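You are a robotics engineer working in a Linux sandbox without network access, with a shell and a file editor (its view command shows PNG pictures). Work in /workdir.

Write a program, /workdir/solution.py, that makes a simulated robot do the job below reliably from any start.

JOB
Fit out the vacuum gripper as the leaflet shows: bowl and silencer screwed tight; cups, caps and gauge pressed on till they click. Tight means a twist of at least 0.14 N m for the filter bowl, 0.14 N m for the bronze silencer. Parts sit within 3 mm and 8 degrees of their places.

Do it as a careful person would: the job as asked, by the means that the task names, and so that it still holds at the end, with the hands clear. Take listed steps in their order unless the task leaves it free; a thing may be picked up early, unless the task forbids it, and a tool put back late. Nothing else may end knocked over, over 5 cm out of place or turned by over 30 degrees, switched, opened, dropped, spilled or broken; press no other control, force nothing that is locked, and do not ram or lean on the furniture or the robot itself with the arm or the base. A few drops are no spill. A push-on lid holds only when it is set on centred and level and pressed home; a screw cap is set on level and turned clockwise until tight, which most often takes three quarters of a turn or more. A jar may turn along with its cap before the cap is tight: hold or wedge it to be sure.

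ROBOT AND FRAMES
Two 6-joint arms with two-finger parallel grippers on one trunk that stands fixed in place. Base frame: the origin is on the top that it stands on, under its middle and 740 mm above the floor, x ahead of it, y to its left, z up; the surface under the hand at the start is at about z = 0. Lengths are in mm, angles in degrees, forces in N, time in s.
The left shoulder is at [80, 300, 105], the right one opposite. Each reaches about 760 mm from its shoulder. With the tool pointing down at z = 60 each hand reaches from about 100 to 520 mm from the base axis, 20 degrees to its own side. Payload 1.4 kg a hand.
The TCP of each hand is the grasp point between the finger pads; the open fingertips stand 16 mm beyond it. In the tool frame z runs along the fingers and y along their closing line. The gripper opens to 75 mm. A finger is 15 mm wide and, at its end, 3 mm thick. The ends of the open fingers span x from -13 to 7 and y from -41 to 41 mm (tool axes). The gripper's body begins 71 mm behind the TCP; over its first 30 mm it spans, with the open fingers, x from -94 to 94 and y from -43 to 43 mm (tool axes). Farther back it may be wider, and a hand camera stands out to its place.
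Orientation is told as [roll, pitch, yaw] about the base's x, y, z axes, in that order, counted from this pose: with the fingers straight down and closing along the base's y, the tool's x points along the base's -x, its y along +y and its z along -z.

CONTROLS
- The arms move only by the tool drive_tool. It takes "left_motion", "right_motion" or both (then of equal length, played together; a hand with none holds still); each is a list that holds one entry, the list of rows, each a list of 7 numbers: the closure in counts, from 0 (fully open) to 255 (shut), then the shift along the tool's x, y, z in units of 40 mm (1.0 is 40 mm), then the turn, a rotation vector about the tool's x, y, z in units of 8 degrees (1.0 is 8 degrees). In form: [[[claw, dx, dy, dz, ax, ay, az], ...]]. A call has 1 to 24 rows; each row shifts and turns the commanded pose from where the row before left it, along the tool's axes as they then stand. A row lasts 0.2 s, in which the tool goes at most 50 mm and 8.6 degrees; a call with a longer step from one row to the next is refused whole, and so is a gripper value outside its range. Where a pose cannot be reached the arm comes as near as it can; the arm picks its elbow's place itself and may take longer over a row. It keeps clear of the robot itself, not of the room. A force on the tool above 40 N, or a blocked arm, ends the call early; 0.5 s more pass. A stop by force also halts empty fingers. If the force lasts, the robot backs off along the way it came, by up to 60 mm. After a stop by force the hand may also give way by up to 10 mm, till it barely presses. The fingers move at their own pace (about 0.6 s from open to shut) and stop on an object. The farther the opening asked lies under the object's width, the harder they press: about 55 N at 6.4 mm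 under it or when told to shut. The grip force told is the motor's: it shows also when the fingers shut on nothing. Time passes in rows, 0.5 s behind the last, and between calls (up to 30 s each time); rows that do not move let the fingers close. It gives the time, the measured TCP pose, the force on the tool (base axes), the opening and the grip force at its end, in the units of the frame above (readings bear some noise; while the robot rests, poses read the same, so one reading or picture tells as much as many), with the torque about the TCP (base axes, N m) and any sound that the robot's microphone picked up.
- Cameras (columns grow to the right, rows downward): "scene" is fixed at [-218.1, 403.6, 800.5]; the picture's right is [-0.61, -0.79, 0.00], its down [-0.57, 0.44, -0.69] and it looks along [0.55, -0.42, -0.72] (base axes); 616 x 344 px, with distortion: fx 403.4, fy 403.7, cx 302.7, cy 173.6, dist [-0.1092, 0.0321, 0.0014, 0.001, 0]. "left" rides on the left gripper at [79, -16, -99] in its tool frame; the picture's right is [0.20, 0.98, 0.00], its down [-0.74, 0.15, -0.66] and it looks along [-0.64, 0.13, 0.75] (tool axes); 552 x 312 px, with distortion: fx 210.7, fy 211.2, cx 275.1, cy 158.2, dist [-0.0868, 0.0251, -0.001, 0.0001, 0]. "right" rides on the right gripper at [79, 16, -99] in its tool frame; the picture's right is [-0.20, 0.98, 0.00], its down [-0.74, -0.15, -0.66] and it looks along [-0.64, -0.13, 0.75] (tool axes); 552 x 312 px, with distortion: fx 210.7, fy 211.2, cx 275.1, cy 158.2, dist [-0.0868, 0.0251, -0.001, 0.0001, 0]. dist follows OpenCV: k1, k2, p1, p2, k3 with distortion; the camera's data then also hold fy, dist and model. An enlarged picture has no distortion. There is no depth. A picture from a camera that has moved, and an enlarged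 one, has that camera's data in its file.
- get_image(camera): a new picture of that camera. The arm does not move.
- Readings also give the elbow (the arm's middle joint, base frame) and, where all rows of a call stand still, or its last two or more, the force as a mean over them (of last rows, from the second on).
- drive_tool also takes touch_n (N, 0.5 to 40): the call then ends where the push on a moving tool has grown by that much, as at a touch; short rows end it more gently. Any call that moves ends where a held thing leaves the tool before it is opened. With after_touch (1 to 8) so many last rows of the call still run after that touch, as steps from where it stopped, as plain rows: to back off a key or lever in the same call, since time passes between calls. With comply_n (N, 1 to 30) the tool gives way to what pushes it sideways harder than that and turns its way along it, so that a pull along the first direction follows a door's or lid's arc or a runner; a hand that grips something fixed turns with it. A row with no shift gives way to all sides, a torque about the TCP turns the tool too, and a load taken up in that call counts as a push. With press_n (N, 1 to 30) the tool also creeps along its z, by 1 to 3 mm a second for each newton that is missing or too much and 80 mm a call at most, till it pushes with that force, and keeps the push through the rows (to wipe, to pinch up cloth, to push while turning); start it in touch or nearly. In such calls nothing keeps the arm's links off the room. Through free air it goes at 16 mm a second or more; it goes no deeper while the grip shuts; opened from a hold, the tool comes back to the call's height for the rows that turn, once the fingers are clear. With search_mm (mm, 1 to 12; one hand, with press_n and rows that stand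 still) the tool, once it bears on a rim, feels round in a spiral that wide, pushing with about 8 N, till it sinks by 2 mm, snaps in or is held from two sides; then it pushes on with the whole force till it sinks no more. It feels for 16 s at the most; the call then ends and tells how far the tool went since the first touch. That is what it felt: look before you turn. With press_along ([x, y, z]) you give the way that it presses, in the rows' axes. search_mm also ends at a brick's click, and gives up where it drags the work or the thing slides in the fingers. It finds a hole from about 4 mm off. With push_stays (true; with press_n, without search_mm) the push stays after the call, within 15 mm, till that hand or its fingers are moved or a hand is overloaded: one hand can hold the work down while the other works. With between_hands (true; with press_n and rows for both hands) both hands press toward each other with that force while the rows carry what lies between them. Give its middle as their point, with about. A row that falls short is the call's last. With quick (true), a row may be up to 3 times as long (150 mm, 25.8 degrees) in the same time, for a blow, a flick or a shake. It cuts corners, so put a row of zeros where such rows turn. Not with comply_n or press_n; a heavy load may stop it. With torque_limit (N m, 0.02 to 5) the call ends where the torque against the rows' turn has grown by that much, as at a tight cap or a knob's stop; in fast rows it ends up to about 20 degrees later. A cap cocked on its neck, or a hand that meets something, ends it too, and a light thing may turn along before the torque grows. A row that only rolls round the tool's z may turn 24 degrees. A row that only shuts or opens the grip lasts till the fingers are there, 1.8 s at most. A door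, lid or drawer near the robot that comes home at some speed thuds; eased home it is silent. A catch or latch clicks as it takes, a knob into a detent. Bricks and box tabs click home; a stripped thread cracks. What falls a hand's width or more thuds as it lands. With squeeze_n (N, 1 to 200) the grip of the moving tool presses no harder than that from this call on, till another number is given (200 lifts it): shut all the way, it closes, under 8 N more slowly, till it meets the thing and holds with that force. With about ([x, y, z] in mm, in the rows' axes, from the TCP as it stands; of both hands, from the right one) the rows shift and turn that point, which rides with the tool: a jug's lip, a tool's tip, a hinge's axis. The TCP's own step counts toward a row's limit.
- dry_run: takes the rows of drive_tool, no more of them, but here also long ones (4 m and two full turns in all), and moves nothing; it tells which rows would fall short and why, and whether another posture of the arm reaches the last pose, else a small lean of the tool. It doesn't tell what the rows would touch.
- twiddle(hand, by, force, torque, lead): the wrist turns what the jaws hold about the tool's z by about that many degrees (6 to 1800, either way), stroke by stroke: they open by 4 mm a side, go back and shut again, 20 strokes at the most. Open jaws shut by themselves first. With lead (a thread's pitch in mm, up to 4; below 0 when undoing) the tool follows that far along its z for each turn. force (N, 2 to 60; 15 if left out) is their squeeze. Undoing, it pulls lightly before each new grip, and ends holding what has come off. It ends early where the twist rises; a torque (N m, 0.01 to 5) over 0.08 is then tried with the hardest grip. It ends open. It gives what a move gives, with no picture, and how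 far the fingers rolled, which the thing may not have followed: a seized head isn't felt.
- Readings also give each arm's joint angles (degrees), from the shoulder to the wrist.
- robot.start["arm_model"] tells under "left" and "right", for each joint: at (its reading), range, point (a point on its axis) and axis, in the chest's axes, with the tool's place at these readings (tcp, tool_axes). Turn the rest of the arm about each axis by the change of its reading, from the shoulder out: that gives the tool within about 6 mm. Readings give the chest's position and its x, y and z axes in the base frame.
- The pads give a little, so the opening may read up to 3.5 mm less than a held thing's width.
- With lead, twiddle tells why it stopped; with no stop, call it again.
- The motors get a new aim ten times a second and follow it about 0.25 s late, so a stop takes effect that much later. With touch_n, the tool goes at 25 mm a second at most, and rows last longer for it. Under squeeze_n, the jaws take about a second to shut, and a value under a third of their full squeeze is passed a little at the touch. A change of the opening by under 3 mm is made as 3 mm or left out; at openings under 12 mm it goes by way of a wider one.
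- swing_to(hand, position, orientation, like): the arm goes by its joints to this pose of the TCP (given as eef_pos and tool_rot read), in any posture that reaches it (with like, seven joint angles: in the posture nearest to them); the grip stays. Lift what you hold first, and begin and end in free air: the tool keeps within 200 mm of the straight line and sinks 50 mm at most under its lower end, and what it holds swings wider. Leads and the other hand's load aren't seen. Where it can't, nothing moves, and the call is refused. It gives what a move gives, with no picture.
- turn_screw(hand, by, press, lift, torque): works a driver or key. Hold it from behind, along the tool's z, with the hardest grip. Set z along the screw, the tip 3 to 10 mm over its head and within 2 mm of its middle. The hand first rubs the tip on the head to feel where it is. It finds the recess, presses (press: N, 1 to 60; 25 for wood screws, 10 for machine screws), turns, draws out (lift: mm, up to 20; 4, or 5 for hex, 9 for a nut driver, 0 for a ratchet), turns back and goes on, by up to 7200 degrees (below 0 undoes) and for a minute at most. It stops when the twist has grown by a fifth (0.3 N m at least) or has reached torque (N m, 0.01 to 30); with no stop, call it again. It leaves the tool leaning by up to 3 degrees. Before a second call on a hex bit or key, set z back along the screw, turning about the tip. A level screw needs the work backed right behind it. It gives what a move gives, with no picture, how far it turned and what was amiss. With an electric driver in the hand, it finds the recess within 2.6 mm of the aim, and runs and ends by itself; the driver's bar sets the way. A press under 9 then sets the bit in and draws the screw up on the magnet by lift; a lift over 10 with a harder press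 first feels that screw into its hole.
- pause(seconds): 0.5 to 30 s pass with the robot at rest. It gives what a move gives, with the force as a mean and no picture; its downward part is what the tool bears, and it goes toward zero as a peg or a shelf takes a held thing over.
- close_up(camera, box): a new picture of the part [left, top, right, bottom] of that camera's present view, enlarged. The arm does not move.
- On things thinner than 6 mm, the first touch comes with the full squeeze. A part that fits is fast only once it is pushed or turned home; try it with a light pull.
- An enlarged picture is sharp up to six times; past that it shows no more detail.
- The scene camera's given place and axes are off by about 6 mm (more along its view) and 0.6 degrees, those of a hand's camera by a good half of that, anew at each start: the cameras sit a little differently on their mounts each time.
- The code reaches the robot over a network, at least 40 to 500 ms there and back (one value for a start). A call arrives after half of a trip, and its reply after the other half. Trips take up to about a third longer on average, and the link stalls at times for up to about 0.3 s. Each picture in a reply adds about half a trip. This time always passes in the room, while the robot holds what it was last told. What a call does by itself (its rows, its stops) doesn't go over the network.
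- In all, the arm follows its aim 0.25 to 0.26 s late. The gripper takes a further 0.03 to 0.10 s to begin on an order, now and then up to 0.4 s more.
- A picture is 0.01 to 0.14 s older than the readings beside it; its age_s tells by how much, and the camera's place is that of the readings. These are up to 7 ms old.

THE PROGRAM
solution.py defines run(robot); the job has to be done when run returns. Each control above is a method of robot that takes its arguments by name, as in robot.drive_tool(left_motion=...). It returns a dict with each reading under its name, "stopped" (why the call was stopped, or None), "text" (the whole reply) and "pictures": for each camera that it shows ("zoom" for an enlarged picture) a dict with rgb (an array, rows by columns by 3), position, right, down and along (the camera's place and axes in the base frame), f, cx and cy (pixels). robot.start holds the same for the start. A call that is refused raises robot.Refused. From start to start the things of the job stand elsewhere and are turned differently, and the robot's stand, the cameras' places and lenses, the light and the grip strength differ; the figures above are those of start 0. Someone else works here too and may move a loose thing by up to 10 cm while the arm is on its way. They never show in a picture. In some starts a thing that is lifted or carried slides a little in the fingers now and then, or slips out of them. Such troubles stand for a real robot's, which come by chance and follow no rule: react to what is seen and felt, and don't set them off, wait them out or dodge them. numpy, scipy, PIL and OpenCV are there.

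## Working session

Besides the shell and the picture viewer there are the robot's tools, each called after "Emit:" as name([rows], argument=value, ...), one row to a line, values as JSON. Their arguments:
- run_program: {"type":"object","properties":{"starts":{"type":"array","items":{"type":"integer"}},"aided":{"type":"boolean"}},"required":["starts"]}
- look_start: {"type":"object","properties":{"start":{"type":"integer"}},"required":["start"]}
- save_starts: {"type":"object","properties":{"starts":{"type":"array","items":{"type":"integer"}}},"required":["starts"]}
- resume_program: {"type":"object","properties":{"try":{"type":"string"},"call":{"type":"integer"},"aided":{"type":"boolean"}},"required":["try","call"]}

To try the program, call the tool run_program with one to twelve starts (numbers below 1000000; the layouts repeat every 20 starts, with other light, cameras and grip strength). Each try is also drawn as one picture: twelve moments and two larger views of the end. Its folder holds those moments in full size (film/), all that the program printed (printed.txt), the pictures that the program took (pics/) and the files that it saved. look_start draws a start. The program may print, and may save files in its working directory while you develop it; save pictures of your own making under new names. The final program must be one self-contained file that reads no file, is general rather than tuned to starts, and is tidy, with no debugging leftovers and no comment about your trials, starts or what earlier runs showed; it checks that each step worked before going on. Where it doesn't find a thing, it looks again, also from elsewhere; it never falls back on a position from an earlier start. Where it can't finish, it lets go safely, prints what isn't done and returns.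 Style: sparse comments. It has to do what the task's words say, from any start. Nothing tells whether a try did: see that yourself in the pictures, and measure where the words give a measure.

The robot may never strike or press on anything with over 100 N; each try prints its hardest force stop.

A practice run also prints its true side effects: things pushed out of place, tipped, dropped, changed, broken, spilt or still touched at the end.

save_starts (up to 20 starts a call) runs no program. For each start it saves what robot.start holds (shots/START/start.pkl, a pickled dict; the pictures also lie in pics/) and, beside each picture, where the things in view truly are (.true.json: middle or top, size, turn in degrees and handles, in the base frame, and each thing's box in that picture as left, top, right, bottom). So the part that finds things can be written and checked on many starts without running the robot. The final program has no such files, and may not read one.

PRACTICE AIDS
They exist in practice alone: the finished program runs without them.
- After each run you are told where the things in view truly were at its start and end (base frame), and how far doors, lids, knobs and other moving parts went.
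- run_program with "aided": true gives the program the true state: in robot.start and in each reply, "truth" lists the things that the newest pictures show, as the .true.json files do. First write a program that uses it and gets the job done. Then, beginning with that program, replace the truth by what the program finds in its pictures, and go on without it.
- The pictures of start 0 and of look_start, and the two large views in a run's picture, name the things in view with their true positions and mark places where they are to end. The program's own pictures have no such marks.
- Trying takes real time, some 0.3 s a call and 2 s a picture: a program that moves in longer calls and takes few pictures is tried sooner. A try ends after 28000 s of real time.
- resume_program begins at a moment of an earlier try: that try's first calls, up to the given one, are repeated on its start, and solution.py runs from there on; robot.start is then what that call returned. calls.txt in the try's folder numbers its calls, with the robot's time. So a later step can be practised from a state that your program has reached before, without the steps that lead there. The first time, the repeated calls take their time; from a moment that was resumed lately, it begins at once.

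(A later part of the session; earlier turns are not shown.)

```bash
cd /workdir && ls -la . src dev runs && wc -l src/* dev/*.py && cat src/a_geom.py src/b_shapes.py
```

```text
.:
total 68
drwxr-xr-x  8 agent agent  4096 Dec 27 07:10 .
drwxr-xr-x 22 root  root   4096 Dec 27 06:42 ..
drwxr-xr-x  2 agent agent  4096 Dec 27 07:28 dev
drwxr-xr-x  2 agent agent  4096 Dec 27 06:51 pics
drwxr-xr-x 10 agent agent  4096 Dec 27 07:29 runs
drwxr-xr-x 22 agent agent  4096 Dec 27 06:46 shots
-rw-r--r--  1 agent agent 33116 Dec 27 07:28 solution.py
drwxr-xr-x  2 agent agent  4096 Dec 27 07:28 src
drwxr-xr-x  3 agent agent  4096 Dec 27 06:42 start0

dev:
total 480404
drwxr-xr-x 2 agent agent      4096 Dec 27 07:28 .
drwxr-xr-x 8 agent agent      4096 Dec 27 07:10 ..
-rw-r--r-- 1 agent agent      1696 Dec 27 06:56 base0.py
-rw-r--r-- 1 agent agent      3232 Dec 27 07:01 fit0.py
-rw-r--r-- 1 agent agent       798 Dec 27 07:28 head.py
-rw-r--r-- 1 agent agent      1254 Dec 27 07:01 init.pkl
-rw-r--r-- 1 agent agent      1194 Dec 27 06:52 kin0.py
-rw-r--r-- 1 agent agent  16242642 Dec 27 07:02 man1.pkl
-rw-r--r-- 1 agent agent  16243420 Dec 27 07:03 man2.pkl
-rw-r--r-- 1 agent agent 114787970 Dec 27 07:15 man3.pkl
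-rw-r--r-- 1 agent agent 114787970 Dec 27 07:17 man4.pkl
-rw-r--r-- 1 agent agent      3366 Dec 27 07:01 t1.py
-rw-r--r-- 1 agent agent      3658 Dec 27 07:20 t10.py
-rw-r--r-- 1 agent agent       813 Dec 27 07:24 t11.py
-rw-r--r-- 1 agent agent      2047 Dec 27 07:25 t12.py
-rw-r--r-- 1 agent agent      1818 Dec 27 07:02 t2.py
-rw-r--r-- 1 agent agent      2728 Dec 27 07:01 t3.py
-rw-r--r-- 1 agent agent       511 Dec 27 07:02 t4.py
-rw-r--r-- 1 agent agent      1026 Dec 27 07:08 t5.py
-rw-r--r-- 1 agent agent      2810 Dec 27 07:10 t6.py
-rw-r--r-- 1 agent agent       625 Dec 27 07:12 t7.py
-rw-r--r-- 1 agent agent      2158 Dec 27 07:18 t8.py
-rw-r--r-- 1 agent agent      1302 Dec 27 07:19 t9.py
-rw-r--r-- 1 agent agent      1293 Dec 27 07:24 util.py
-rw-r--r-- 1 agent agent 229766871 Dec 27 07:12 views.pkl
-rw-r--r-- 1 agent agent      2904 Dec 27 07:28 x1.py
-rw-r--r-- 1 agent agent      1381 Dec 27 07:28 x2.py

runs:
total 40
drwxr-xr-x 10 agent agent 4096 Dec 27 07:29 .
drwxr-xr-x  8 agent agent 4096 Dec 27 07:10 ..
drwxr-xr-x  4 agent agent 4096 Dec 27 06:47 002_start1
drwxr-xr-x  3 agent agent 4096 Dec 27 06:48 003_start1
drwxr-xr-x  4 agent agent 4096 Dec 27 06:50 004_start1
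drwxr-xr-x  4 agent agent 4096 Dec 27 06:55 005_start1
drwxr-xr-x  4 agent agent 4096 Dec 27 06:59 006_start1
drwxr-xr-x  4 agent agent 4096 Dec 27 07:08 007_start1
drwxr-xr-x  4 agent agent 4096 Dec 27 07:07 007_start21
drwxr-xr-x  4 agent agent 4096 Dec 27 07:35 008_start21

src:
total 48
drwxr-xr-x 2 agent agent  4096 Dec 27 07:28 .
drwxr-xr-x 8 agent agent  4096 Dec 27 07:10 ..
-rw-r--r-- 1 agent agent  1752 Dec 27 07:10 a_geom.py
-rw-r--r-- 1 agent agent  4592 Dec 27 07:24 b_shapes.py
-rw-r--r-- 1 agent agent  9165 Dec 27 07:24 c_vision.py
-rw-r--r-- 1 agent agent 12524 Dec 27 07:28 d_arm.py
   78 src/a_geom.py
   98 src/b_shapes.py
  190 src/c_vision.py
  253 src/d_arm.py
   35 dev/base0.py
   60 dev/fit0.py
   14 dev/head.py
   24 dev/kin0.py
   44 dev/t1.py
   55 dev/t10.py
   11 dev/t11.py
   26 dev/t12.py
   26 dev/t2.py
   47 dev/t3.py
    9 dev/t4.py
   16 dev/t5.py
   47 dev/t6.py
   12 dev/t7.py
   32 dev/t8.py
   19 dev/t9.py
   24 dev/util.py
   52 dev/x1.py
   22 dev/x2.py
 1194 total
import cv2
import numpy as np
from numpy.linalg import inv, norm
from scipy.spatial.transform import Rotation as Rot

X, Y, Z = np.eye(3)


# ---------------------------------------------------------------- geometry

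def pose(p=(0, 0, 0), R=None):
    T = np.eye(4)
    T[:3, 3] = p
    if R is not None:
        T[:3, :3] = R
    return T


def spin(degrees):
    return Rot.from_rotvec(degrees, degrees=True).as_matrix()


def spin_of(R):
    return Rot.from_matrix(R).as_rotvec(degrees=True)


def twist(v):
    return pose(v[:3], spin(v[3:]))


def twist_of(T):
    return np.r_[T[:3, 3], spin_of(T[:3, :3])]


def move(T, P):
    return P @ T[:3, :3].T + T[:3, 3]


def shifted(T, d):
    return pose(d) @ T


def unit(v):
    return v / (norm(v, axis=-1, keepdims=True) + 1e-12)


def angle(a, b):
    return np.degrees(np.arctan2(norm(np.cross(a, b)), a @ b))


def turn_onto(a, b):
    return spin(unit(np.cross(a, b)) * angle(a, b))


def blend(A, B, s):
    R = A[:3, :3] @ spin(s * spin_of(A[:3, :3].T @ B[:3, :3]))
    return pose(A[:3, 3] + s * (B[:3, 3] - A[:3, 3]), R)


def tool_axes(roll, pitch, yaw):
    return Rot.from_euler('xyz', [roll, pitch, yaw], degrees=True).as_matrix() @ np.diag([-1., 1, -1])


def segment(a, b, step=2.):
    a, b = np.asarray(a, float), np.asarray(b, float)
    n = max(2, int(norm(b - a) / step))
    return a + (np.arange(n)[:, None] + .5) / n * (b - a), np.tile(unit(b - a), (n, 1))


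def circle(r, z, step=1.5):
    t = np.linspace(0, 2 * np.pi, int(np.clip(2 * np.pi * r / step, 10, 64)), endpoint=False)
    return np.c_[r * np.cos(t), r * np.sin(t), 0 * t + z], np.c_[-np.sin(t), np.cos(t), 0 * t]


def join(edges):
    return np.vstack([e[0] for e in edges]), np.vstack([e[1] for e in edges])


# ---------------------------------------------------------------- shapes

class Solid:
    """Body of revolution about z, given by its outline of (radius, height) from foot to top."""

    def __init__(self, outline, faint=()):
        self.outline = o = np.array(outline, float)
        self.radius, self.height = o.max(0)
        self.centre = Z * self.height / 2
        self.bound = np.hypot(self.radius, self.height / 2)
        self.rims = [circle(r, z) for i, (r, z) in enumerate(o) if r > 0 and i not in faint]
        section = np.zeros((int(self.height * 20) + 21, int(self.radius * 20) + 31), np.uint8)
        corners = np.where(o[:, :1] > 0, o, o - [.5, 0]) * 20 + 10
        cv2.fillPoly(section, [np.round(corners).astype(np.int32)], 1)
        self.section = cv2.erode(section, np.ones((3, 3), np.uint8)) > 0

    def edges(self, eye):
        edges = list(self.rims)
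        reach, side = np.hypot(eye[0], eye[1]), np.arctan2(eye[1], eye[0])
        for (r0, z0), (r1, z1) in zip(self.outline, self.outline[1:]):
            if z1 - z0 > 2.2:
                cos = (r0 - (r1 - r0) / (z1 - z0) * (z0 - eye[2])) / reach
                for t in side + np.array([-1, 1]) * np.arccos(cos) if abs(cos) < 1 else ():
                    e = np.array([np.cos(t), np.sin(t), 0])
                    edges.append(segment(r0 * e + z0 * Z, r1 * e + z1 * Z, 1.5))
        return join(edges)

    def holds(self, P):
        rows, cols = self.section.shape
        r = (np.hypot(P[..., 0], P[..., 1]) * 20 + 10).astype(int).clip(0, cols - 1)
        return self.section[(P[..., 2] * 20 + 10).astype(int).clip(0, rows - 1), r]

    def distance(self, P):
        d = np.stack([np.hypot(P[..., 0], P[..., 1]) - self.radius,
                      abs(P[..., 2] - self.height / 2) - self.height / 2], -1)
        return norm(np.maximum(d, 0), axis=-1) + np.minimum(d.max(-1), 0)


class Nut(Solid):
    def __init__(self, r, height):
        super().__init__([(0, 0), (.86 * r, 0), (.86 * r, height), (0, height)])
        v = [r * np.array([np.cos(t), np.sin(t), 0]) for t in np.radians(np.arange(0, 361, 60))]
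        self.lines = join([segment(a + z * Z, b + z * Z) for a, b in zip(v, v[1:]) for z in (0, height)])

    def edges(self, eye):
        return self.lines


class Box:
    def __init__(self, low, high):
        low, high = np.array(low, float), np.array(high, float)
        self.centre, self.half = (low + high) / 2, (high - low) / 2
        self.bound = norm(self.half)
        signs = np.array([(a, b, c) for a in (-1, 1) for b in (-1, 1) for c in (-1, 1)])
        self.corners = self.centre + signs * self.half
        self.lines = join([segment(self.corners[i], self.corners[j], 3.) for i in range(8) for j in range(i)
                           if abs(signs[i] - signs[j]).sum() == 2])

    def edges(self, eye):
        return self.lines

    def holds(self, P):
        return (abs(P - self.centre) < self.half - .02).all(-1)

    def distance(self, P):
        d = abs(P - self.centre) - self.half
        return norm(np.maximum(d, 0), axis=-1) + np.minimum(d.max(-1), 0)


def post(r, foot, top, chamfer):
    return Solid([(0, foot), (r, foot), (r, top - chamfer), (r - chamfer, top), (0, top)])


# The manifold's frame: origin on its top between the nipples, y toward the filter.
DECK = 46.
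NIPPLES = [(29, 0), (-29, 0)]
STEMS = [(29, 55), (29, -55), (-29, 55), (-29, -55)]
FILTER, PORT, FITTING = (0, 118), (28, -115), (-30, -115)
PLATE = Box((-55, -145, -30), (55, 150, 0))
MANIFOLD = [(PLATE, pose())] + [(shape, pose((*xy, 0))) for shape, places in [
    (Nut(9.35, 4.1), STEMS), (post(4.95, 4.1, 41.15, 1.5), STEMS),
    (Nut(8.85, 2.7), NIPPLES), (post(3.9, 2.7, 15., 1.2), NIPPLES),
    (Solid([(0, 0), (15, 0), (15, 10.15), (0, 10.15)]), [FILTER]), (post(4.85, 10.15, 24.1, 1.45), [FILTER]),
    (Solid([(6, 0), (11.25, 0), (11.25, 9.2), (10.4, 10), (6, 10)], faint=[0]), [PORT]),
    (Solid([(4.1, 0), (7.6, 0), (7.6, 8), (7.35, 10.6), (4.1, 10.6)], faint=[0]), [FITTING])] for xy in places]


def finger_outline(width):
    """Edges of the two fingers as their own camera sees them, in the tool frame."""
    lines = [((-5.3, 0, 15), (-40.7, 1.9, -24)), ((6.7, .3, 16), (6.7, 2, 16)),
             ((7, 3.5, 12), (7, 7.1, -8)), ((7, 8.8, -14), (7, 17.2, -34))]
    return join([segment(*(np.array(line) + Y * width / 2) * [1, side, 1], .3 if line[0][2] == 16 else 1.5)
                 for side in (-1, 1) for line in lines])


FINGER = np.array([(-5.3, 0, 16), (6.7, 0, 16), (6.7, 2.5, 16), (7, 7.5, -11), (7, 20, -42), (7, 2, -42), (-55, 2, -42)])
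```

```bash
cd /workdir && cat src/c_vision.py
```

```text
# ---------------------------------------------------------------- pictures and edge fitting

def hidden(P, eye, things):
    """Which points are covered, seen from the eye, by things given as (shape, pose)."""
    ray = unit(eye - P)
    covered = np.zeros(len(P), bool)
    for shape, T in things:
        to = move(T, shape.centre) - P
        t = (to * ray).sum(1)
        i = np.flatnonzero(~covered & (t > -shape.bound) & ((to * to).sum(1) - t * t < shape.bound ** 2))
        low, high = np.maximum(t[i] - shape.bound, .4), np.maximum(t[i] + shape.bound, .4)
        steps = low[:, None] + (high - low)[:, None] * np.linspace(0, 1, 32) ** 2
        covered[i] = shape.holds(move(inv(T), P[i, None] + ray[i, None] * steps[..., None])).any(1)
    return covered


def sample(image, u):
    flat = u.reshape(len(u), -1, 2).astype(np.float32)
    values = cv2.remap(image, flat[..., 0], flat[..., 1], cv2.INTER_LINEAR, borderMode=cv2.BORDER_REPLICATE)
    return values.reshape(u.shape[:-1] + image.shape[2:])


class View:
    """A picture; T is the camera's pose, at first as it was read."""
    BORDER = 160

    def __init__(self, picture):
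        self.rgb = np.asarray(picture['rgb'], np.float32)
        self.f, self.middle = picture['f'], np.array([picture['cx'], picture['cy']])
        axes = Rot.from_matrix(np.array([picture['right'], picture['down'], picture['along']]).T)
        self.T = pose(picture['position'], axes.as_matrix())
        self.size = np.array(self.rgb.shape[1::-1])
        self.masked = np.zeros(self.rgb.shape[:2], np.uint8)
        self.tone = np.sqrt(self.rgb / 255 + .01)
        self.smooth = cv2.GaussianBlur(self.tone, (0, 0), .7)
        self.grain = np.median(norm(self.smooth[:, 2:] - self.smooth[:, :-2], axis=2)) / 2
        self.edge_maps = None

    def pixel(self, Q):
        return Q[..., :2] / np.maximum(Q[..., 2:], 1) * self.f + self.middle

    def project(self, P):
        return self.pixel(move(inv(self.T), P))

    def ground(self, u, z):
        ray = np.concatenate([(u - self.middle) / self.f, np.ones(np.shape(u)[:-1] + (1,))], -1) @ self.T[:3, :3].T
        return self.T[:3, 3] + ray * (z - self.T[2, 3]) / np.minimum(ray[..., 2:], -1e-3)

    def shows(self, u):
        x, y = np.clip(u, 0, self.size - 1).astype(int).T
        return ((u > 2) & (u < self.size - 3)).all(1) & (self.masked[y, x] == 0)

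    def hull(self, u, grow=0):
        mask = np.zeros_like(self.masked)
        corners = cv2.convexHull(np.round(np.clip(u, -1e4, 1e4)).astype(np.int32))
        cv2.fillConvexPoly(mask, corners, 1)
        if grow:
            cv2.polylines(mask, [corners], True, 1, int(2 * grow))
        return mask

    def trace(self, M, P, D):
        """Pixels, edge normals and camera coordinates of edge points P with directions D under the pose M."""
        Q = move(M, P)
        u = self.pixel(Q)
        t = unit(self.pixel(Q + .05 * D @ M[:3, :3].T) - u)
        return u, np.c_[-t[:, 1], t[:, 0]], Q

    def nearest_edges(self, u, n, reach):
        s = np.arange(-reach - 1.5, reach + 1.6, .5)
        line = u[:, None] + s[:, None] * n[:, None]
        along = n[:, None, ::-1] * [1, -1]
        profile = sum(sample(self.smooth, line + k * along) for k in (-1.5, 0, 1.5)) / 3
        slope = norm(profile[:, 3:] - profile[:, :-3], axis=2) / 1.5
        a, b, c = slope[:, :-2], slope[:, 1:-1], slope[:, 2:]
        offset = (s[2:-3] + .25) + .25 * (a - c) / np.minimum(a - 2 * b + c, -1e-9)
        peak = (b >= a) & (b > c) & (b > max(.007, 1.7 * self.grain))
        strength = np.where(peak, np.minimum(b / .06, 1), 0)
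        best = (np.sqrt(strength) * np.exp(-2 * np.minimum(abs(offset) / reach, 5) ** 2)).argmax(1)
        i = np.arange(len(u))
        return np.where(peak[i, best], offset[i, best], 0), strength[i, best]

    def best_shift(self, u, n, reach):
        """The shift that lays the most edge points on edges of their direction, and its score."""
        if self.edge_maps is None:
            soft = cv2.GaussianBlur(self.tone, (0, 0), 1.)
            gx, gy = cv2.Sobel(soft, cv2.CV_32F, 1, 0) / 8, cv2.Sobel(soft, cv2.CV_32F, 0, 1) / 8
            a, b = (gx * gx - gy * gy).sum(2), 2 * (gx * gy).sum(2)
            power, way = np.hypot(a, b), np.arctan2(b, a) / 2
            maps = [power / (power + .018 ** 2) * np.cos(way - k * np.pi / 8) ** 8 for k in range(8)]
            maps = [cv2.GaussianBlur(cv2.dilate(m, np.ones((2, 2))), (0, 0), 1.2) - .08 for m in maps]
            self.edge_maps = [np.pad(m * (self.masked == 0), self.BORDER) for m in maps]
        reach = int(min(reach, self.BORDER / 2 - 1))
        ways = np.round(np.arctan2(n[:, 1], n[:, 0]) * 8 / np.pi).astype(int) % 8
        near = ((u > -reach) & (u < self.size + reach)).all(1)
        total = np.zeros((2 * reach + 1,) * 2, np.float32)
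        for (x, y), k in zip(np.round(u[near] + .5).astype(int) + self.BORDER - reach, ways[near]):
            total += self.edge_maps[k][y:y + 2 * reach + 1, x:x + 2 * reach + 1]
        y, x = np.unravel_index(total.argmax(), total.shape)
        return np.array([x, y]) - reach, total.max()


class Fit:
    """Fits a rigid set of things to the edges in a view.

    M takes the set's frame to the camera's. Each column of `freedom` is a twist in the
    set's frame (mm, degrees) of the size by which M may be wrong.
    """

    def __init__(self, view, things, M, freedom, covers=()):
        self.view, self.things, self.covers = view, things, list(covers)
        self.start, self.freedom = M, freedom
        self.x = np.zeros(freedom.shape[1])
        self.share = self.count = self.score = 0

    @property
    def M(self):
        return self.start @ twist(self.freedom @ self.x)

    def outline(self):
        eye = inv(self.M)[:3, 3]
        edges = []
        for shape, T in self.things:
            P, D = shape.edges(move(inv(T), eye))
            edges.append((move(T, P), D @ T[:3, :3].T))
        P, D = join(edges)
        Q = move(self.M, P)
        keep = (Q[:, 2] > 20) & (abs(self.view.pixel(Q) - self.view.size / 2) < self.view.size / 2 + 80).all(1)
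        keep[keep] = ~hidden(P[keep], eye, list(self.things) + self.covers)
        return P[keep], D[keep]

    def flow(self, P):
        """How the points' pixels change with x."""
        u = self.view.pixel(move(self.M, P))
        steps = [self.start @ twist(self.freedom @ (self.x + e)) for e in np.eye(len(self.x)) * 1e-3]
        return np.stack([self.view.pixel(move(M, P)) - u for M in steps], -1) * 1e3

    def search(self, spread=3., step=3.):
        """Tries the ways in which the outline may deform, each with all shifts."""
        P, D = self.outline()
        thin = slice(None, None, 1 + len(P) // 350)
        P, D = P[thin], D[thin]
        if len(P) < 12:
            return self
        flow = self.flow(P)
        shift = flow.mean(0)
        to_x = shift.T @ inv(shift @ shift.T + np.eye(2))
        still = np.eye(len(self.x)) - to_x @ shift
        _, sizes, modes = np.linalg.svd(((flow - shift) @ still).reshape(-1, len(self.x)), full_matrices=False)
        tries = np.zeros((1, len(self.x)))
        for size, mode in zip(sizes[:3] / np.sqrt(len(P)), modes @ still.T):
            n = min(int(.75 * spread * size / step), 3)
            tries = (tries[:, None] + np.arange(-n, n + 1)[:, None] * mode * .75 * spread / (n + .5)).reshape(-1, len(self.x))
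        reach = spread * norm(shift, 2) + 2
        found = []
        for x in self.x + tries:
            u, n, _ = self.view.trace(self.start @ twist(self.freedom @ x), P, D)
            d, score = self.view.best_shift(u, n, reach)
            found.append((score, x + to_x @ d))
        self.x = max(found, key=lambda f: f[0])[1]
        return self

    def refine(self, reaches=(6, 4, 3, 2, 2)):
        for k, reach in enumerate(reaches):
            if k in (0, 2):
                outline = self.outline()
            u, n, _ = self.view.trace(self.M, *outline)
            seen = self.view.shows(u)
            if seen.sum() < 12:
                self.share = self.count = self.score = 0
                return self
            gap, strength = self.view.nearest_edges(u[seen], n[seen], reach)
            J = (self.flow(outline[0][seen]) * n[seen, :, None]).sum(1)
            dx = np.zeros_like(self.x)
            for _ in range(6):
                w = strength / (1 + (4 * (gap - J @ dx) / reach) ** 2)
                self.information = J.T @ (J * w[:, None]) + np.eye(len(dx))
                dx = np.linalg.solve(self.information, J.T @ (w * gap) - self.x)
            self.x = self.x + dx
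        hit = (strength > 0) & (abs(gap - J @ dx) < .8)
        self.count, self.share, self.score = hit.sum(), hit.mean(), np.sqrt(strength)[hit].sum()
        return self


def freedoms(shift, turn, about=(0, 0, 0), axes=np.eye(3)):
    """Twists along and around the given axes through a point; zero sizes are left out."""
    columns = [np.r_[s * a, 0, 0, 0] for s, a in zip(np.broadcast_to(shift, 3), axes.T) if s]
    columns += [np.r_[np.cross(about, np.radians(t * a)), t * a] for t, a in zip(np.broadcast_to(turn, 3), axes.T) if t]
    return np.array(columns).T
```

```bash
cd /workdir && cat src/d_arm.py
```

```text
# ---------------------------------------------------------------- arms

class Trouble(Exception):
    pass


def hand_points(width):
    """Points on the outside of fingers, gripper body, wrist and camera, in the tool frame."""
    points = []
    for z, back, thick in [(16, -6, 3), (8, -12, 4.5), (0, -19, 6), (-11, -30, 8), (-22, -41, 13),
                           (-33, -54, 18), (-42, -75, 24), (-50, -97, 31), (-65, -97, 31)]:
        points += [(x, side * (width / 2 + t), z) for x in np.linspace(back, 7, 2 + int((7 - back) / 14))
                   for t in (0, thick) for side in (-1, 1)]
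    points += [(x, y, z) for x in (-95, -60, -25, 10) for y in (-48, -16, 16, 48) for z in (-60, -90)]
    points += [(-44 + 33 * np.cos(t), 33 * np.sin(t), z) for t in np.arange(6) * np.pi / 3 for z in (-130, -180, -230)]
    points += [(x, y, z) for x, z in [(30, -112), (55, -108), (70, -104), (87, -89), (101, -106), (84, -122)]
               for y in (-30, 0, 30)]
    return np.array(points, float)


def clearance(tools, points, things):
    """Least distance of the points, carried by each tool pose, from the table and the things."""
    P = points @ tools[:, :3, :3].transpose(0, 2, 1) + tools[:, None, :3, 3]
    least = P[..., 2].min(1) + 8
    for shape, T in things:
        near = norm(tools[:, :3, 3] - move(T, shape.centre), axis=1) < shape.bound + 270
        if near.any():
            least[near] = np.minimum(least[near], shape.distance(move(inv(T), P[near])).min(1))
    return least


class Chain:
    """Kinematics of one arm, for many postures at once."""

    def __init__(self, model, chest):
        used = [0, 1, 3, 4, 5, 6]
        self.rest, self.limits = np.array(model['at'])[used], np.array(model['range'])[used]
        self.points, self.axes = np.array(model['point'])[used] + chest, unit(np.array(model['axis'])[used])
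        self.tool = pose(np.array(model['tcp']) + chest, Rot.from_matrix(np.array(model['tool_axes']).T).as_matrix())
        self.base = self.points[0] * [1, 1, 0]

    def forward(self, q):
        q = np.atleast_2d(q)
        T = np.tile(np.eye(4), (len(q), 1, 1))
        points, axes = [], []
        for point, axis, turn in zip(self.points, self.axes, (q - self.rest).T):
            points.append(T[:, :3, :3] @ point + T[:, :3, 3])
            axes.append(T[:, :3, :3] @ axis)
            step = np.tile(np.eye(4), (len(q), 1, 1))
            step[:, :3, :3] = spin(turn[:, None] * axis)
            step[:, :3, 3] = point - step[:, :3, :3] @ point
            T = T @ step
        T = T @ self.tool
        axes, points = np.stack(axes, 1), np.stack(points, 1)
        return T, np.concatenate([np.cross(axes, T[:, None, :3, 3] - points), axes], 2).transpose(0, 2, 1)

    def inverse(self, T):
        """Postures for the tool poses, and the degrees they keep from the joints' ends."""
        T = np.reshape(T, (-1, 4, 4))
        q = np.tile(self.rest, (len(T), 1))
        wrist = T[:, :3, 3] + T[:, :3, :3] @ [-44, 0, -165] - self.base
        heading = np.degrees(np.arctan2(wrist[:, 1], wrist[:, 0]))
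        q[:, 0] = heading * self.axes[0, 2]
        rest = self.forward(q)[0][:, :3, :3].transpose(0, 2, 1) @ T[:, :3, :3]
        roll = np.degrees(np.arctan2(rest[:, 1, 0] - rest[:, 0, 1], rest[:, 0, 0] + rest[:, 1, 1]))
        q[:, 5] += roll * np.sign(self.axes[5] @ self.tool[:3, 2])
        weight = np.array([1, 1, 1, 200, 200, 200])
        for _ in range(25):
            now, J = self.forward(q)
            turn = np.radians(spin_of(T[:, :3, :3] @ now[:, :3, :3].transpose(0, 2, 1)))
            error = np.c_[T[:, :3, 3] - now[:, :3, 3], turn] * weight
            if abs(error).max() < .01:
                break
            Jt = (J * weight[:, None]).transpose(0, 2, 1)
            step = np.degrees(np.linalg.solve(Jt @ Jt.transpose(0, 2, 1) + 30 * np.eye(6), Jt @ error[..., None])[..., 0])
            q += step / np.maximum(abs(step).max(1, keepdims=True) / 20, 1)
        margin = np.minimum(q - self.limits[:, 0], self.limits[:, 1] - q).min(1)
        margin = np.minimum(margin, q[:, 2] - 2)
        return q, np.where(abs(error).max(1) < .5, margin, -90)


class Calibration:
    """What the readings get wrong, learnt from pictures.

    The state holds the manifold's place (x, y, yaw) and, for each arm, six joint offsets,
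    the sag of three joints and the six errors of the camera's mount.
    """
    SLOTS = {'left': slice(3, 18), 'right': slice(18, 33)}

    def __init__(self):
        self.x = np.r_[0, 0, 0, 2 * ([0] * 6 + [.4, .9, .7] + [0] * 6)].astype(float)
        self.cov = np.diag(np.r_[12, 12, 1.5, 2 * ([1.2, 1.2, 1.5, 2.5, 2.5, 2.5] + [.4] * 3 + [3.5] * 3 + [.25] * 3)] ** 2)

    def manifold(self, x=None):
        x = self.x if x is None else x
        return pose((x[0], x[1], DECK), spin(Z * x[2]))

    def slopes(self, misfit, x):
        here = misfit(x)
        return here, np.array([misfit(x + e) - here for e in np.eye(len(x)) * 1e-3]).T * 1e3

    def update(self, misfit, noise):
        x = self.x
        for _ in range(2):
            here, H = self.slopes(misfit, x)
            gain = self.cov @ H.T @ inv(H @ self.cov @ H.T + noise)
            x = self.x - gain @ (here + H @ (self.x - x))
        self.x, self.cov = x, self.cov - gain @ H @ self.cov


class Arm:
    def __init__(self, robot, side, calibration):
        self.robot, self.side, self.calibration = robot, side, calibration
        self.chain = Chain(robot.start['arm_model'][side], np.array(robot.start['chest position']))
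        self.opening = 75.
        self.take(robot.start)
        self.nominal_mount = inv(self.read) @ View(robot.start['pictures'][side]).T

    def take(self, reply):
        self.reply = reply
        self.read = pose(reply[self.side + '_eef_pos'], tool_axes(*reply[self.side + '_tool_rot']))
        self.q = self.chain.inverse(self.read)[0][0]
        self.width = reply[self.side + '_width']
        self.force = np.array(reply[self.side + '_wrist_force'])
        return reply

    def errors(self, x):
        return (self.calibration.x if x is None else x)[Calibration.SLOTS[self.side]]

    def joint_errors(self, q, x=None):
        e = self.errors(x)
        T, J = self.chain.forward(q)
        hand = T[:, :3, :3] @ [-44, 0, -130]
        lever = -(J[:, 2] + np.cross(J[:, 3:], hand[..., None], axis=1)[:, 2]) / 300
        return e[:6] + lever * np.r_[0, e[6:9], 0, 0]

    def true_tools(self, q, x=None):
        return self.chain.forward(q + self.joint_errors(q, x))[0]

    def tool(self, x=None):
        return self.true_tools(self.q, x)[0]

    def mount(self, x=None):
        return self.nominal_mount @ twist(self.errors(x)[9:])

    def postures(self, tools):
        """Joint readings that put the true tool at these poses, and their margins."""
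        true, margin = self.chain.inverse(tools)
        q = true - self.joint_errors(true - self.joint_errors(true))
        room = np.minimum(q - self.chain.limits[:, 0], self.chain.limits[:, 1] - q).min(1)
        return q, np.where(margin > -90, room, -90)

    def look(self, zoom, point=None):
        """A picture around a point of the tool frame, with the fingers masked."""
        whole = self.robot.start['pictures'][self.side]
        size = np.array(np.shape(whole['rgb'])[1::-1])
        Q = move(inv(self.mount()), Z * 16. if point is None else point)
        half = size / 2 / zoom
        middle = np.clip(Q[:2] / max(Q[2], 1) * whole['f'] + [whole['cx'], whole['cy']], half, size - half)
        box = [int(round(v)) for v in (*(middle - half), *(middle + half))]
        view = View(self.robot.close_up(camera=self.side, box=box)['pictures']['zoom'])
        view.T = self.tool() @ self.mount()
        for side in (-1, 1):
            finger = (FINGER + Y * self.width / 2) * [1, side, 1]
            view.masked |= view.hull(view.pixel(move(inv(self.mount()), finger)), view.f / 130)
        return view

    def rows(self, reads):
        claw = float(np.clip(255 * (1 - self.opening / 75), 0, 255))
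        steps = [twist_of(inv(a) @ b) for a, b in zip([self.chain.forward(self.q)[0][0], *reads], reads)]
        return [[claw, *map(float, step / [40, 40, 40, 8, 8, 8])] for step in steps]

    def drive(self, rows, **options):
        """Plays the rows; True if all of them were done."""
        for i in range(0, len(rows), 24):
            reply = self.take(self.robot.drive_tool(**{self.side + '_motion': [rows[i:i + 24]]}, **options))
            if reply['stopped'] or 'out of reach' in reply['text']:
                return False
        return True

    def wait(self, rows=1, **options):
        return self.drive(self.rows(self.chain.forward(np.tile(self.q, (rows, 1)))[0]), **options)

    def spread(self, opening, **options):
        self.opening = opening
        return self.wait(**options)

    def line(self, goal, step=12., turn=4., **options):
        start, end = self.chain.forward(np.vstack([self.q, self.postures(goal)[0]]))[0]
        way = twist_of(inv(start) @ end)
        n = int(max(norm(way[:3]) / step, norm(way[3:]) / turn)) + 1
        return self.drive(self.rows([blend(start, end, (i + 1) / n) for i in range(n)]), **options)

    def settle(self, goal, within=.8, tries=4):
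        for _ in range(tries):
            error = twist_of(inv(self.tool()) @ goal)
            if norm(error[:3]) < within and norm(error[3:]) < .8:
                break
            if not self.line(goal, 6., 2.):
                return False
        return True

    def rise(self, height, step=12.):
        """Straight up, leaning the tool where the wrist would not allow that."""
        self.line(self.true_tools(self.raised(self.q, height))[0], step)

    def raised(self, q, height):
        T = shifted(self.true_tools(q)[0], Z * height)
        outward = unit((T[:3, 3] - self.chain.base) * [1, 1, 0])
        leaned = [pose(T[:3, 3], spin(np.cross(outward, Z) * lean) @ T[:3, :3]) for lean in range(0, 50, 3)]
        postures, margin = self.postures(np.array(leaned))
        return postures[np.argmax(margin > 2)] if margin.max() > 2 else q

    def path(self, corners, pace):
        """Postures along straight lines in joint space, a row's length apart and eased at both ends."""
        dense = np.vstack([np.linspace(a, b, 40) for a, b in zip(corners, corners[1:])])
        T = self.chain.forward(dense)[0]
        turns = norm(spin_of(T[:-1, :3, :3].transpose(0, 2, 1) @ T[1:, :3, :3]), axis=1)
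        length = np.r_[0, np.cumsum(np.maximum(norm(np.diff(T[:, :3, 3], axis=0), axis=1) / pace, turns / 7.5) + 1e-6)]
        n = int(length[-1]) + 3
        steps = np.minimum(1, np.minimum(np.arange(1, n + 1) / 2, np.arange(n, 0, -1) / 3))
        at = np.cumsum(steps) / steps.sum() * length[-1]
        return np.array([np.interp(at, length, joint) for joint in dense.T]).T

    def allowed(self, postures):
        some = postures[np.linspace(0, len(postures) - 1, min(24, len(postures))).round().astype(int)]
        reply = self.robot.dry_run(**{self.side + '_motion': [self.rows(self.chain.forward(some)[0])]})
        return 'would fall short' not in reply['text']

    def route(self, goal, points, things, pace=32.):
        """A way through free air to the goal posture, or None."""
        ends = clearance(self.true_tools(np.array([self.q, goal])), points, things).min()
        heights = (0, 30, 60, 100, 140)
        ups, downs = ([self.raised(q, h) if h else q for h in heights] for q in (self.q, goal))
        high = np.r_[(self.q[0] + goal[0]) / 2, 5, 75, 70, 90, (self.q[5] + goal[5]) / 2]
        ways = [[ups[i], downs[j]] for i, j in sorted(np.ndindex(5, 5), key=sum)]
        ways += [[up, high, down] for up, down in zip(ups, downs)]
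        ways += [[up, np.r_[up[0], high[1:5], up[5]], np.r_[down[0], high[1:5], down[5]], down] for up, down in zip(ups, downs)]
        for wanted in (25, 12):
            for way in ways:
                corners = [self.q, *way, goal]
                tools = self.true_tools(self.path(corners, 10.))
                from_ends = np.minimum(norm(tools[:, :3, 3] - tools[0, :3, 3], axis=1), norm(tools[:, :3, 3] - tools[-1, :3, 3], axis=1))
                if (clearance(tools, points, things) > np.minimum(wanted, min(ends, 12) - 3 + from_ends / 5)).all():
                    path = self.path(corners, pace)
                    if self.allowed(path):
                        return path
        return None

    def follow(self, path):
        return self.drive(self.rows(self.chain.forward(path)[0]))
```

```bash
cd /workdir && cat dev/head.py dev/x1.py dev/x2.py dev/util.py
```

```text
import pickle, time, traceback
np.set_printoptions(suppress=True,linewidth=200,precision=1)
class Spy:
    def __init__(s,r): s.r=r; s.start=r.start; s.Refused=r.Refused; s.log=[]; s.n=0; s.truth=r.start.get('truth'); s.pics=0
    def __getattr__(s,name):
        f=getattr(s.r,name)
        def call(**k):
            r=f(**k); s.n+=1; s.pics+=len(r['pictures'])
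            if r.get('truth'): s.truth=r['truth']
            s.log.append((name,k,{a:b for a,b in r.items() if a!='pictures'},s.pics))
            x=[l for l in r['text'].split('\n') if l and not l.startswith(('left_','right_','chest','time_s','left joints','right joints','truth')) and name not in('close_up','dry_run')]
            if x: print(f'      [{s.n}] {name}:',' | '.join(x)[:420])
            return r
        return call
def aim(arm,target,roll,tilt,dist):
    d=np.array(target)-arm.chain.base;R=tool_axes(0,-tilt,np.degrees(np.arctan2(d[1],d[0]))+roll)
    return pose(np.array(target)+R@unit(arm.mount()[:3,3])*dist,R)
def see(arm,cal,zoom,search=True):
    v=arm.look(zoom);M=inv(v.T)@cal.manifold()
    mis=lambda x,M=M:twist_of(inv(M)@inv(arm.tool(x)@arm.mount(x))@cal.manifold(x))
    H=cal.slopes(mis,cal.x)[1];S=H@cal.cov@H.T+freedoms(1.5,.3,inv(M)[:3,3])@freedoms(1.5,.3,inv(M)[:3,3]).T
    f=Fit(v,MANIFOLD,M,np.linalg.cholesky(S)).search().refine()
    print(arm.side,'see',round(f.share,2),f.count,'cam err',twist_of(f.M@inv(M))*10)
    if f.share>.55 and f.count>150:
        N=freedoms(.5,.12,inv(f.M)[:3,3]);cal.update(lambda x:mis(x,f.M),N@N.T+9*f.freedom@inv(f.information)@f.freedom.T)
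        return v,f
    return v,None
class Fingers:
    centre,bound=Z*0,0
    def __init__(s,w): s.w=w
    def edges(s,eye): return finger_outline(s.w)
    def holds(s,P): return np.zeros(P.shape[:-1],bool)
def fingers(arm,cal):
    v=arm.look(2,Z*2.);v.masked[:]=0;M=inv(arm.mount())
    f=Fit(v,[(Fingers(arm.width),pose())],M,freedoms(3.5,.25,arm.mount()[:3,3])).search().refine()
    print('fingers',f.share,f.count,twist_of(M@inv(f.M)))
    N=freedoms(.4,.1);cal.update(lambda x:twist_of(arm.mount(x)@f.M),N@N.T+4*f.freedom@inv(f.information)@f.freedom.T)
def go(arm,T,things,pts=None):
    q,m=arm.postures(T)
    if m[0]<2: return False
    p=arm.route(q[0],hand_points(arm.opening) if pts is None else pts,things)
    if p is None: print('no route'); return False
    return arm.follow(p)
def world(cal,truth):
    W=cal.manifold();th=[(s,W@T) for s,T in MANIFOLD]+[(post(42,0,200,1),pose((60,y,0))) for y in(-300,300)]+[(post(45,0,600,1),pose())]
    for t in truth:
        c,s=t['centre'],t['size']
        if 'leaflet' in t['name']: continue
        if 'stand' in t['name']: th.append((Box((-50,-22,0),(50,22,34)),pose((c[0],c[1],0),spin(Z*t['yaw']))))
        else: th.append((post(max(s[0],s[2] if t['tilt'] else 0)/2,0,t['foot_top_z'][1],1),pose((c[0],c[1],0))))
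    th.append((Box((0,-210,0),(10,210,320)),pose((502,-62,0),spin(Z*3)@spin(Y*30))))
    return th
def startup(robot):
    cal=Calibration();cal.x[:3]=(333,50,1);arms={h:Arm(robot,h,cal) for h in('left','right')}
    truth=robot.start['truth'];truth=truth['things'] if isinstance(truth,dict) else truth
    for h,arm in arms.items():
        sg=1 if h=='left' else -1
        for k,(xy,roll,tilt) in enumerate([((0,40*sg),0,15),((0,60*sg),-60*sg,10),((0,50*sg),50*sg,10)]):
            go(arm,aim(arm,move(cal.manifold(),np.array([*xy,0.])),roll,tilt,110),world(cal,truth))
            if k==0: fingers(arm,cal)
            see(arm,cal,1.4)
        park(arm,cal,truth)
    print(cal.x)
    return cal,arms,truth
def park(arm,cal,truth):
    p=arm.route(np.array([-45,-5,88,72,90,0.]),hand_points(arm.opening),world(cal,truth));arm.follow(p)
def run(robot):
    robot=Spy(robot);data=[]
    cal,arms,truth=startup(robot)
    print(robot.dry_run(left_motion=[[[0,0,0,.1,0,0,0]]]))
    for box in ([0,0,616,344],[150,60,460,233]): robot.close_up(camera='scene',box=box)
    for h,items in (('left',[('sleeve',(437,208,13)),('cup',(231,125,18)),('cartridge',(156,-20,22))]),('right',[('cap',(399,-114,9)),('silencer',(235,-59,16)),('gauge',(389,-232,45)),('bowl',(348,-344,22)),('element',(460,-208,13))])):
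        arm=arms[h]
        for k,c in items:
            for roll,tilt in [(-100,0),(-50,12),(0,0),(0,25),(50,12),(100,0)]:
                th=world(cal,truth)
                for dist in (50,70,90,110,130):
                    T=aim(arm,c,roll,tilt,dist)
                    if clearance(T[None],hand_points(75),th)[0]>14: break
                else: continue
                if not go(arm,T,th): continue
                v,f=see(arm,cal,1.2)
                v2=arm.look(5 if k in('cap','sleeve','element') else 4,move(inv(arm.tool()),np.array(c,float)))
                data.append(dict(kind=k,side=h,c=c,q=arm.q,pic=robot.pics,man=None if f is None else (f.M,f.count),T=arm.tool()@arm.mount(),W=cal.manifold()))
        park(arm,cal,truth)
    print(cal.x)
    for d in data: a=arms[d['side']];d['T2']=a.true_tools(d['q'])[0]@a.mount();d['W2']=cal.manifold()
    pickle.dump((data,robot.log),open('log.pkl','wb'))
import pickle, json, glob, os, time, sys
np.set_printoptions(suppress=True,linewidth=200,precision=2)
def show(view,fits=(),k=2,crop=None,pts=None,gamma=.8):
    im=(255*(view.rgb[:,:,::-1]/255)**gamma).astype(np.uint8)
    im=cv2.resize(im,None,fx=k,fy=k,interpolation=cv2.INTER_CUBIC)
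    U=[]
    for f in fits:
        u,n,_=view.trace(f.M,*f.outline());U.append(u[view.shows(u)])
    if pts is not None: U.append(pts)
    for j,u in enumerate(U):
        for x,y in u:
            if abs(x)<5000 and abs(y)<5000: cv2.circle(im,(int((x+.5)*k*8-4),int((y+.5)*k*8-4)),7,[(0,255,0),(255,0,255),(0,255,255)][j%3],-1,cv2.LINE_AA,3)
    if crop is not None:
        x,y,w,h=crop;im=cv2.getRectSubPix(im,(w,h),(float(x*k),float(y*k)))
    return im
def mosaic(ims,n,name='pics/a.png',scale=1):
    h=max(i.shape[0] for i in ims);w=max(i.shape[1] for i in ims)
    ims=[np.pad(i,((0,h-i.shape[0]),(0,w-i.shape[1]),(0,0))) for i in ims]
    ims+= [ims[0]*0]*(-len(ims)%n)
    m=np.vstack([np.hstack(ims[i:i+n]) for i in range(0,len(ims),n)])
    if scale!=1: m=cv2.resize(m,None,fx=scale,fy=scale,interpolation=cv2.INTER_AREA)
    cv2.imwrite(name,m)
def label(im,t):
    im=np.ascontiguousarray(im);cv2.putText(im,t,(3,14),0,.45,(0,0,0),3);cv2.putText(im,t,(3,14),0,.45,(255,255,255),1);return im
```

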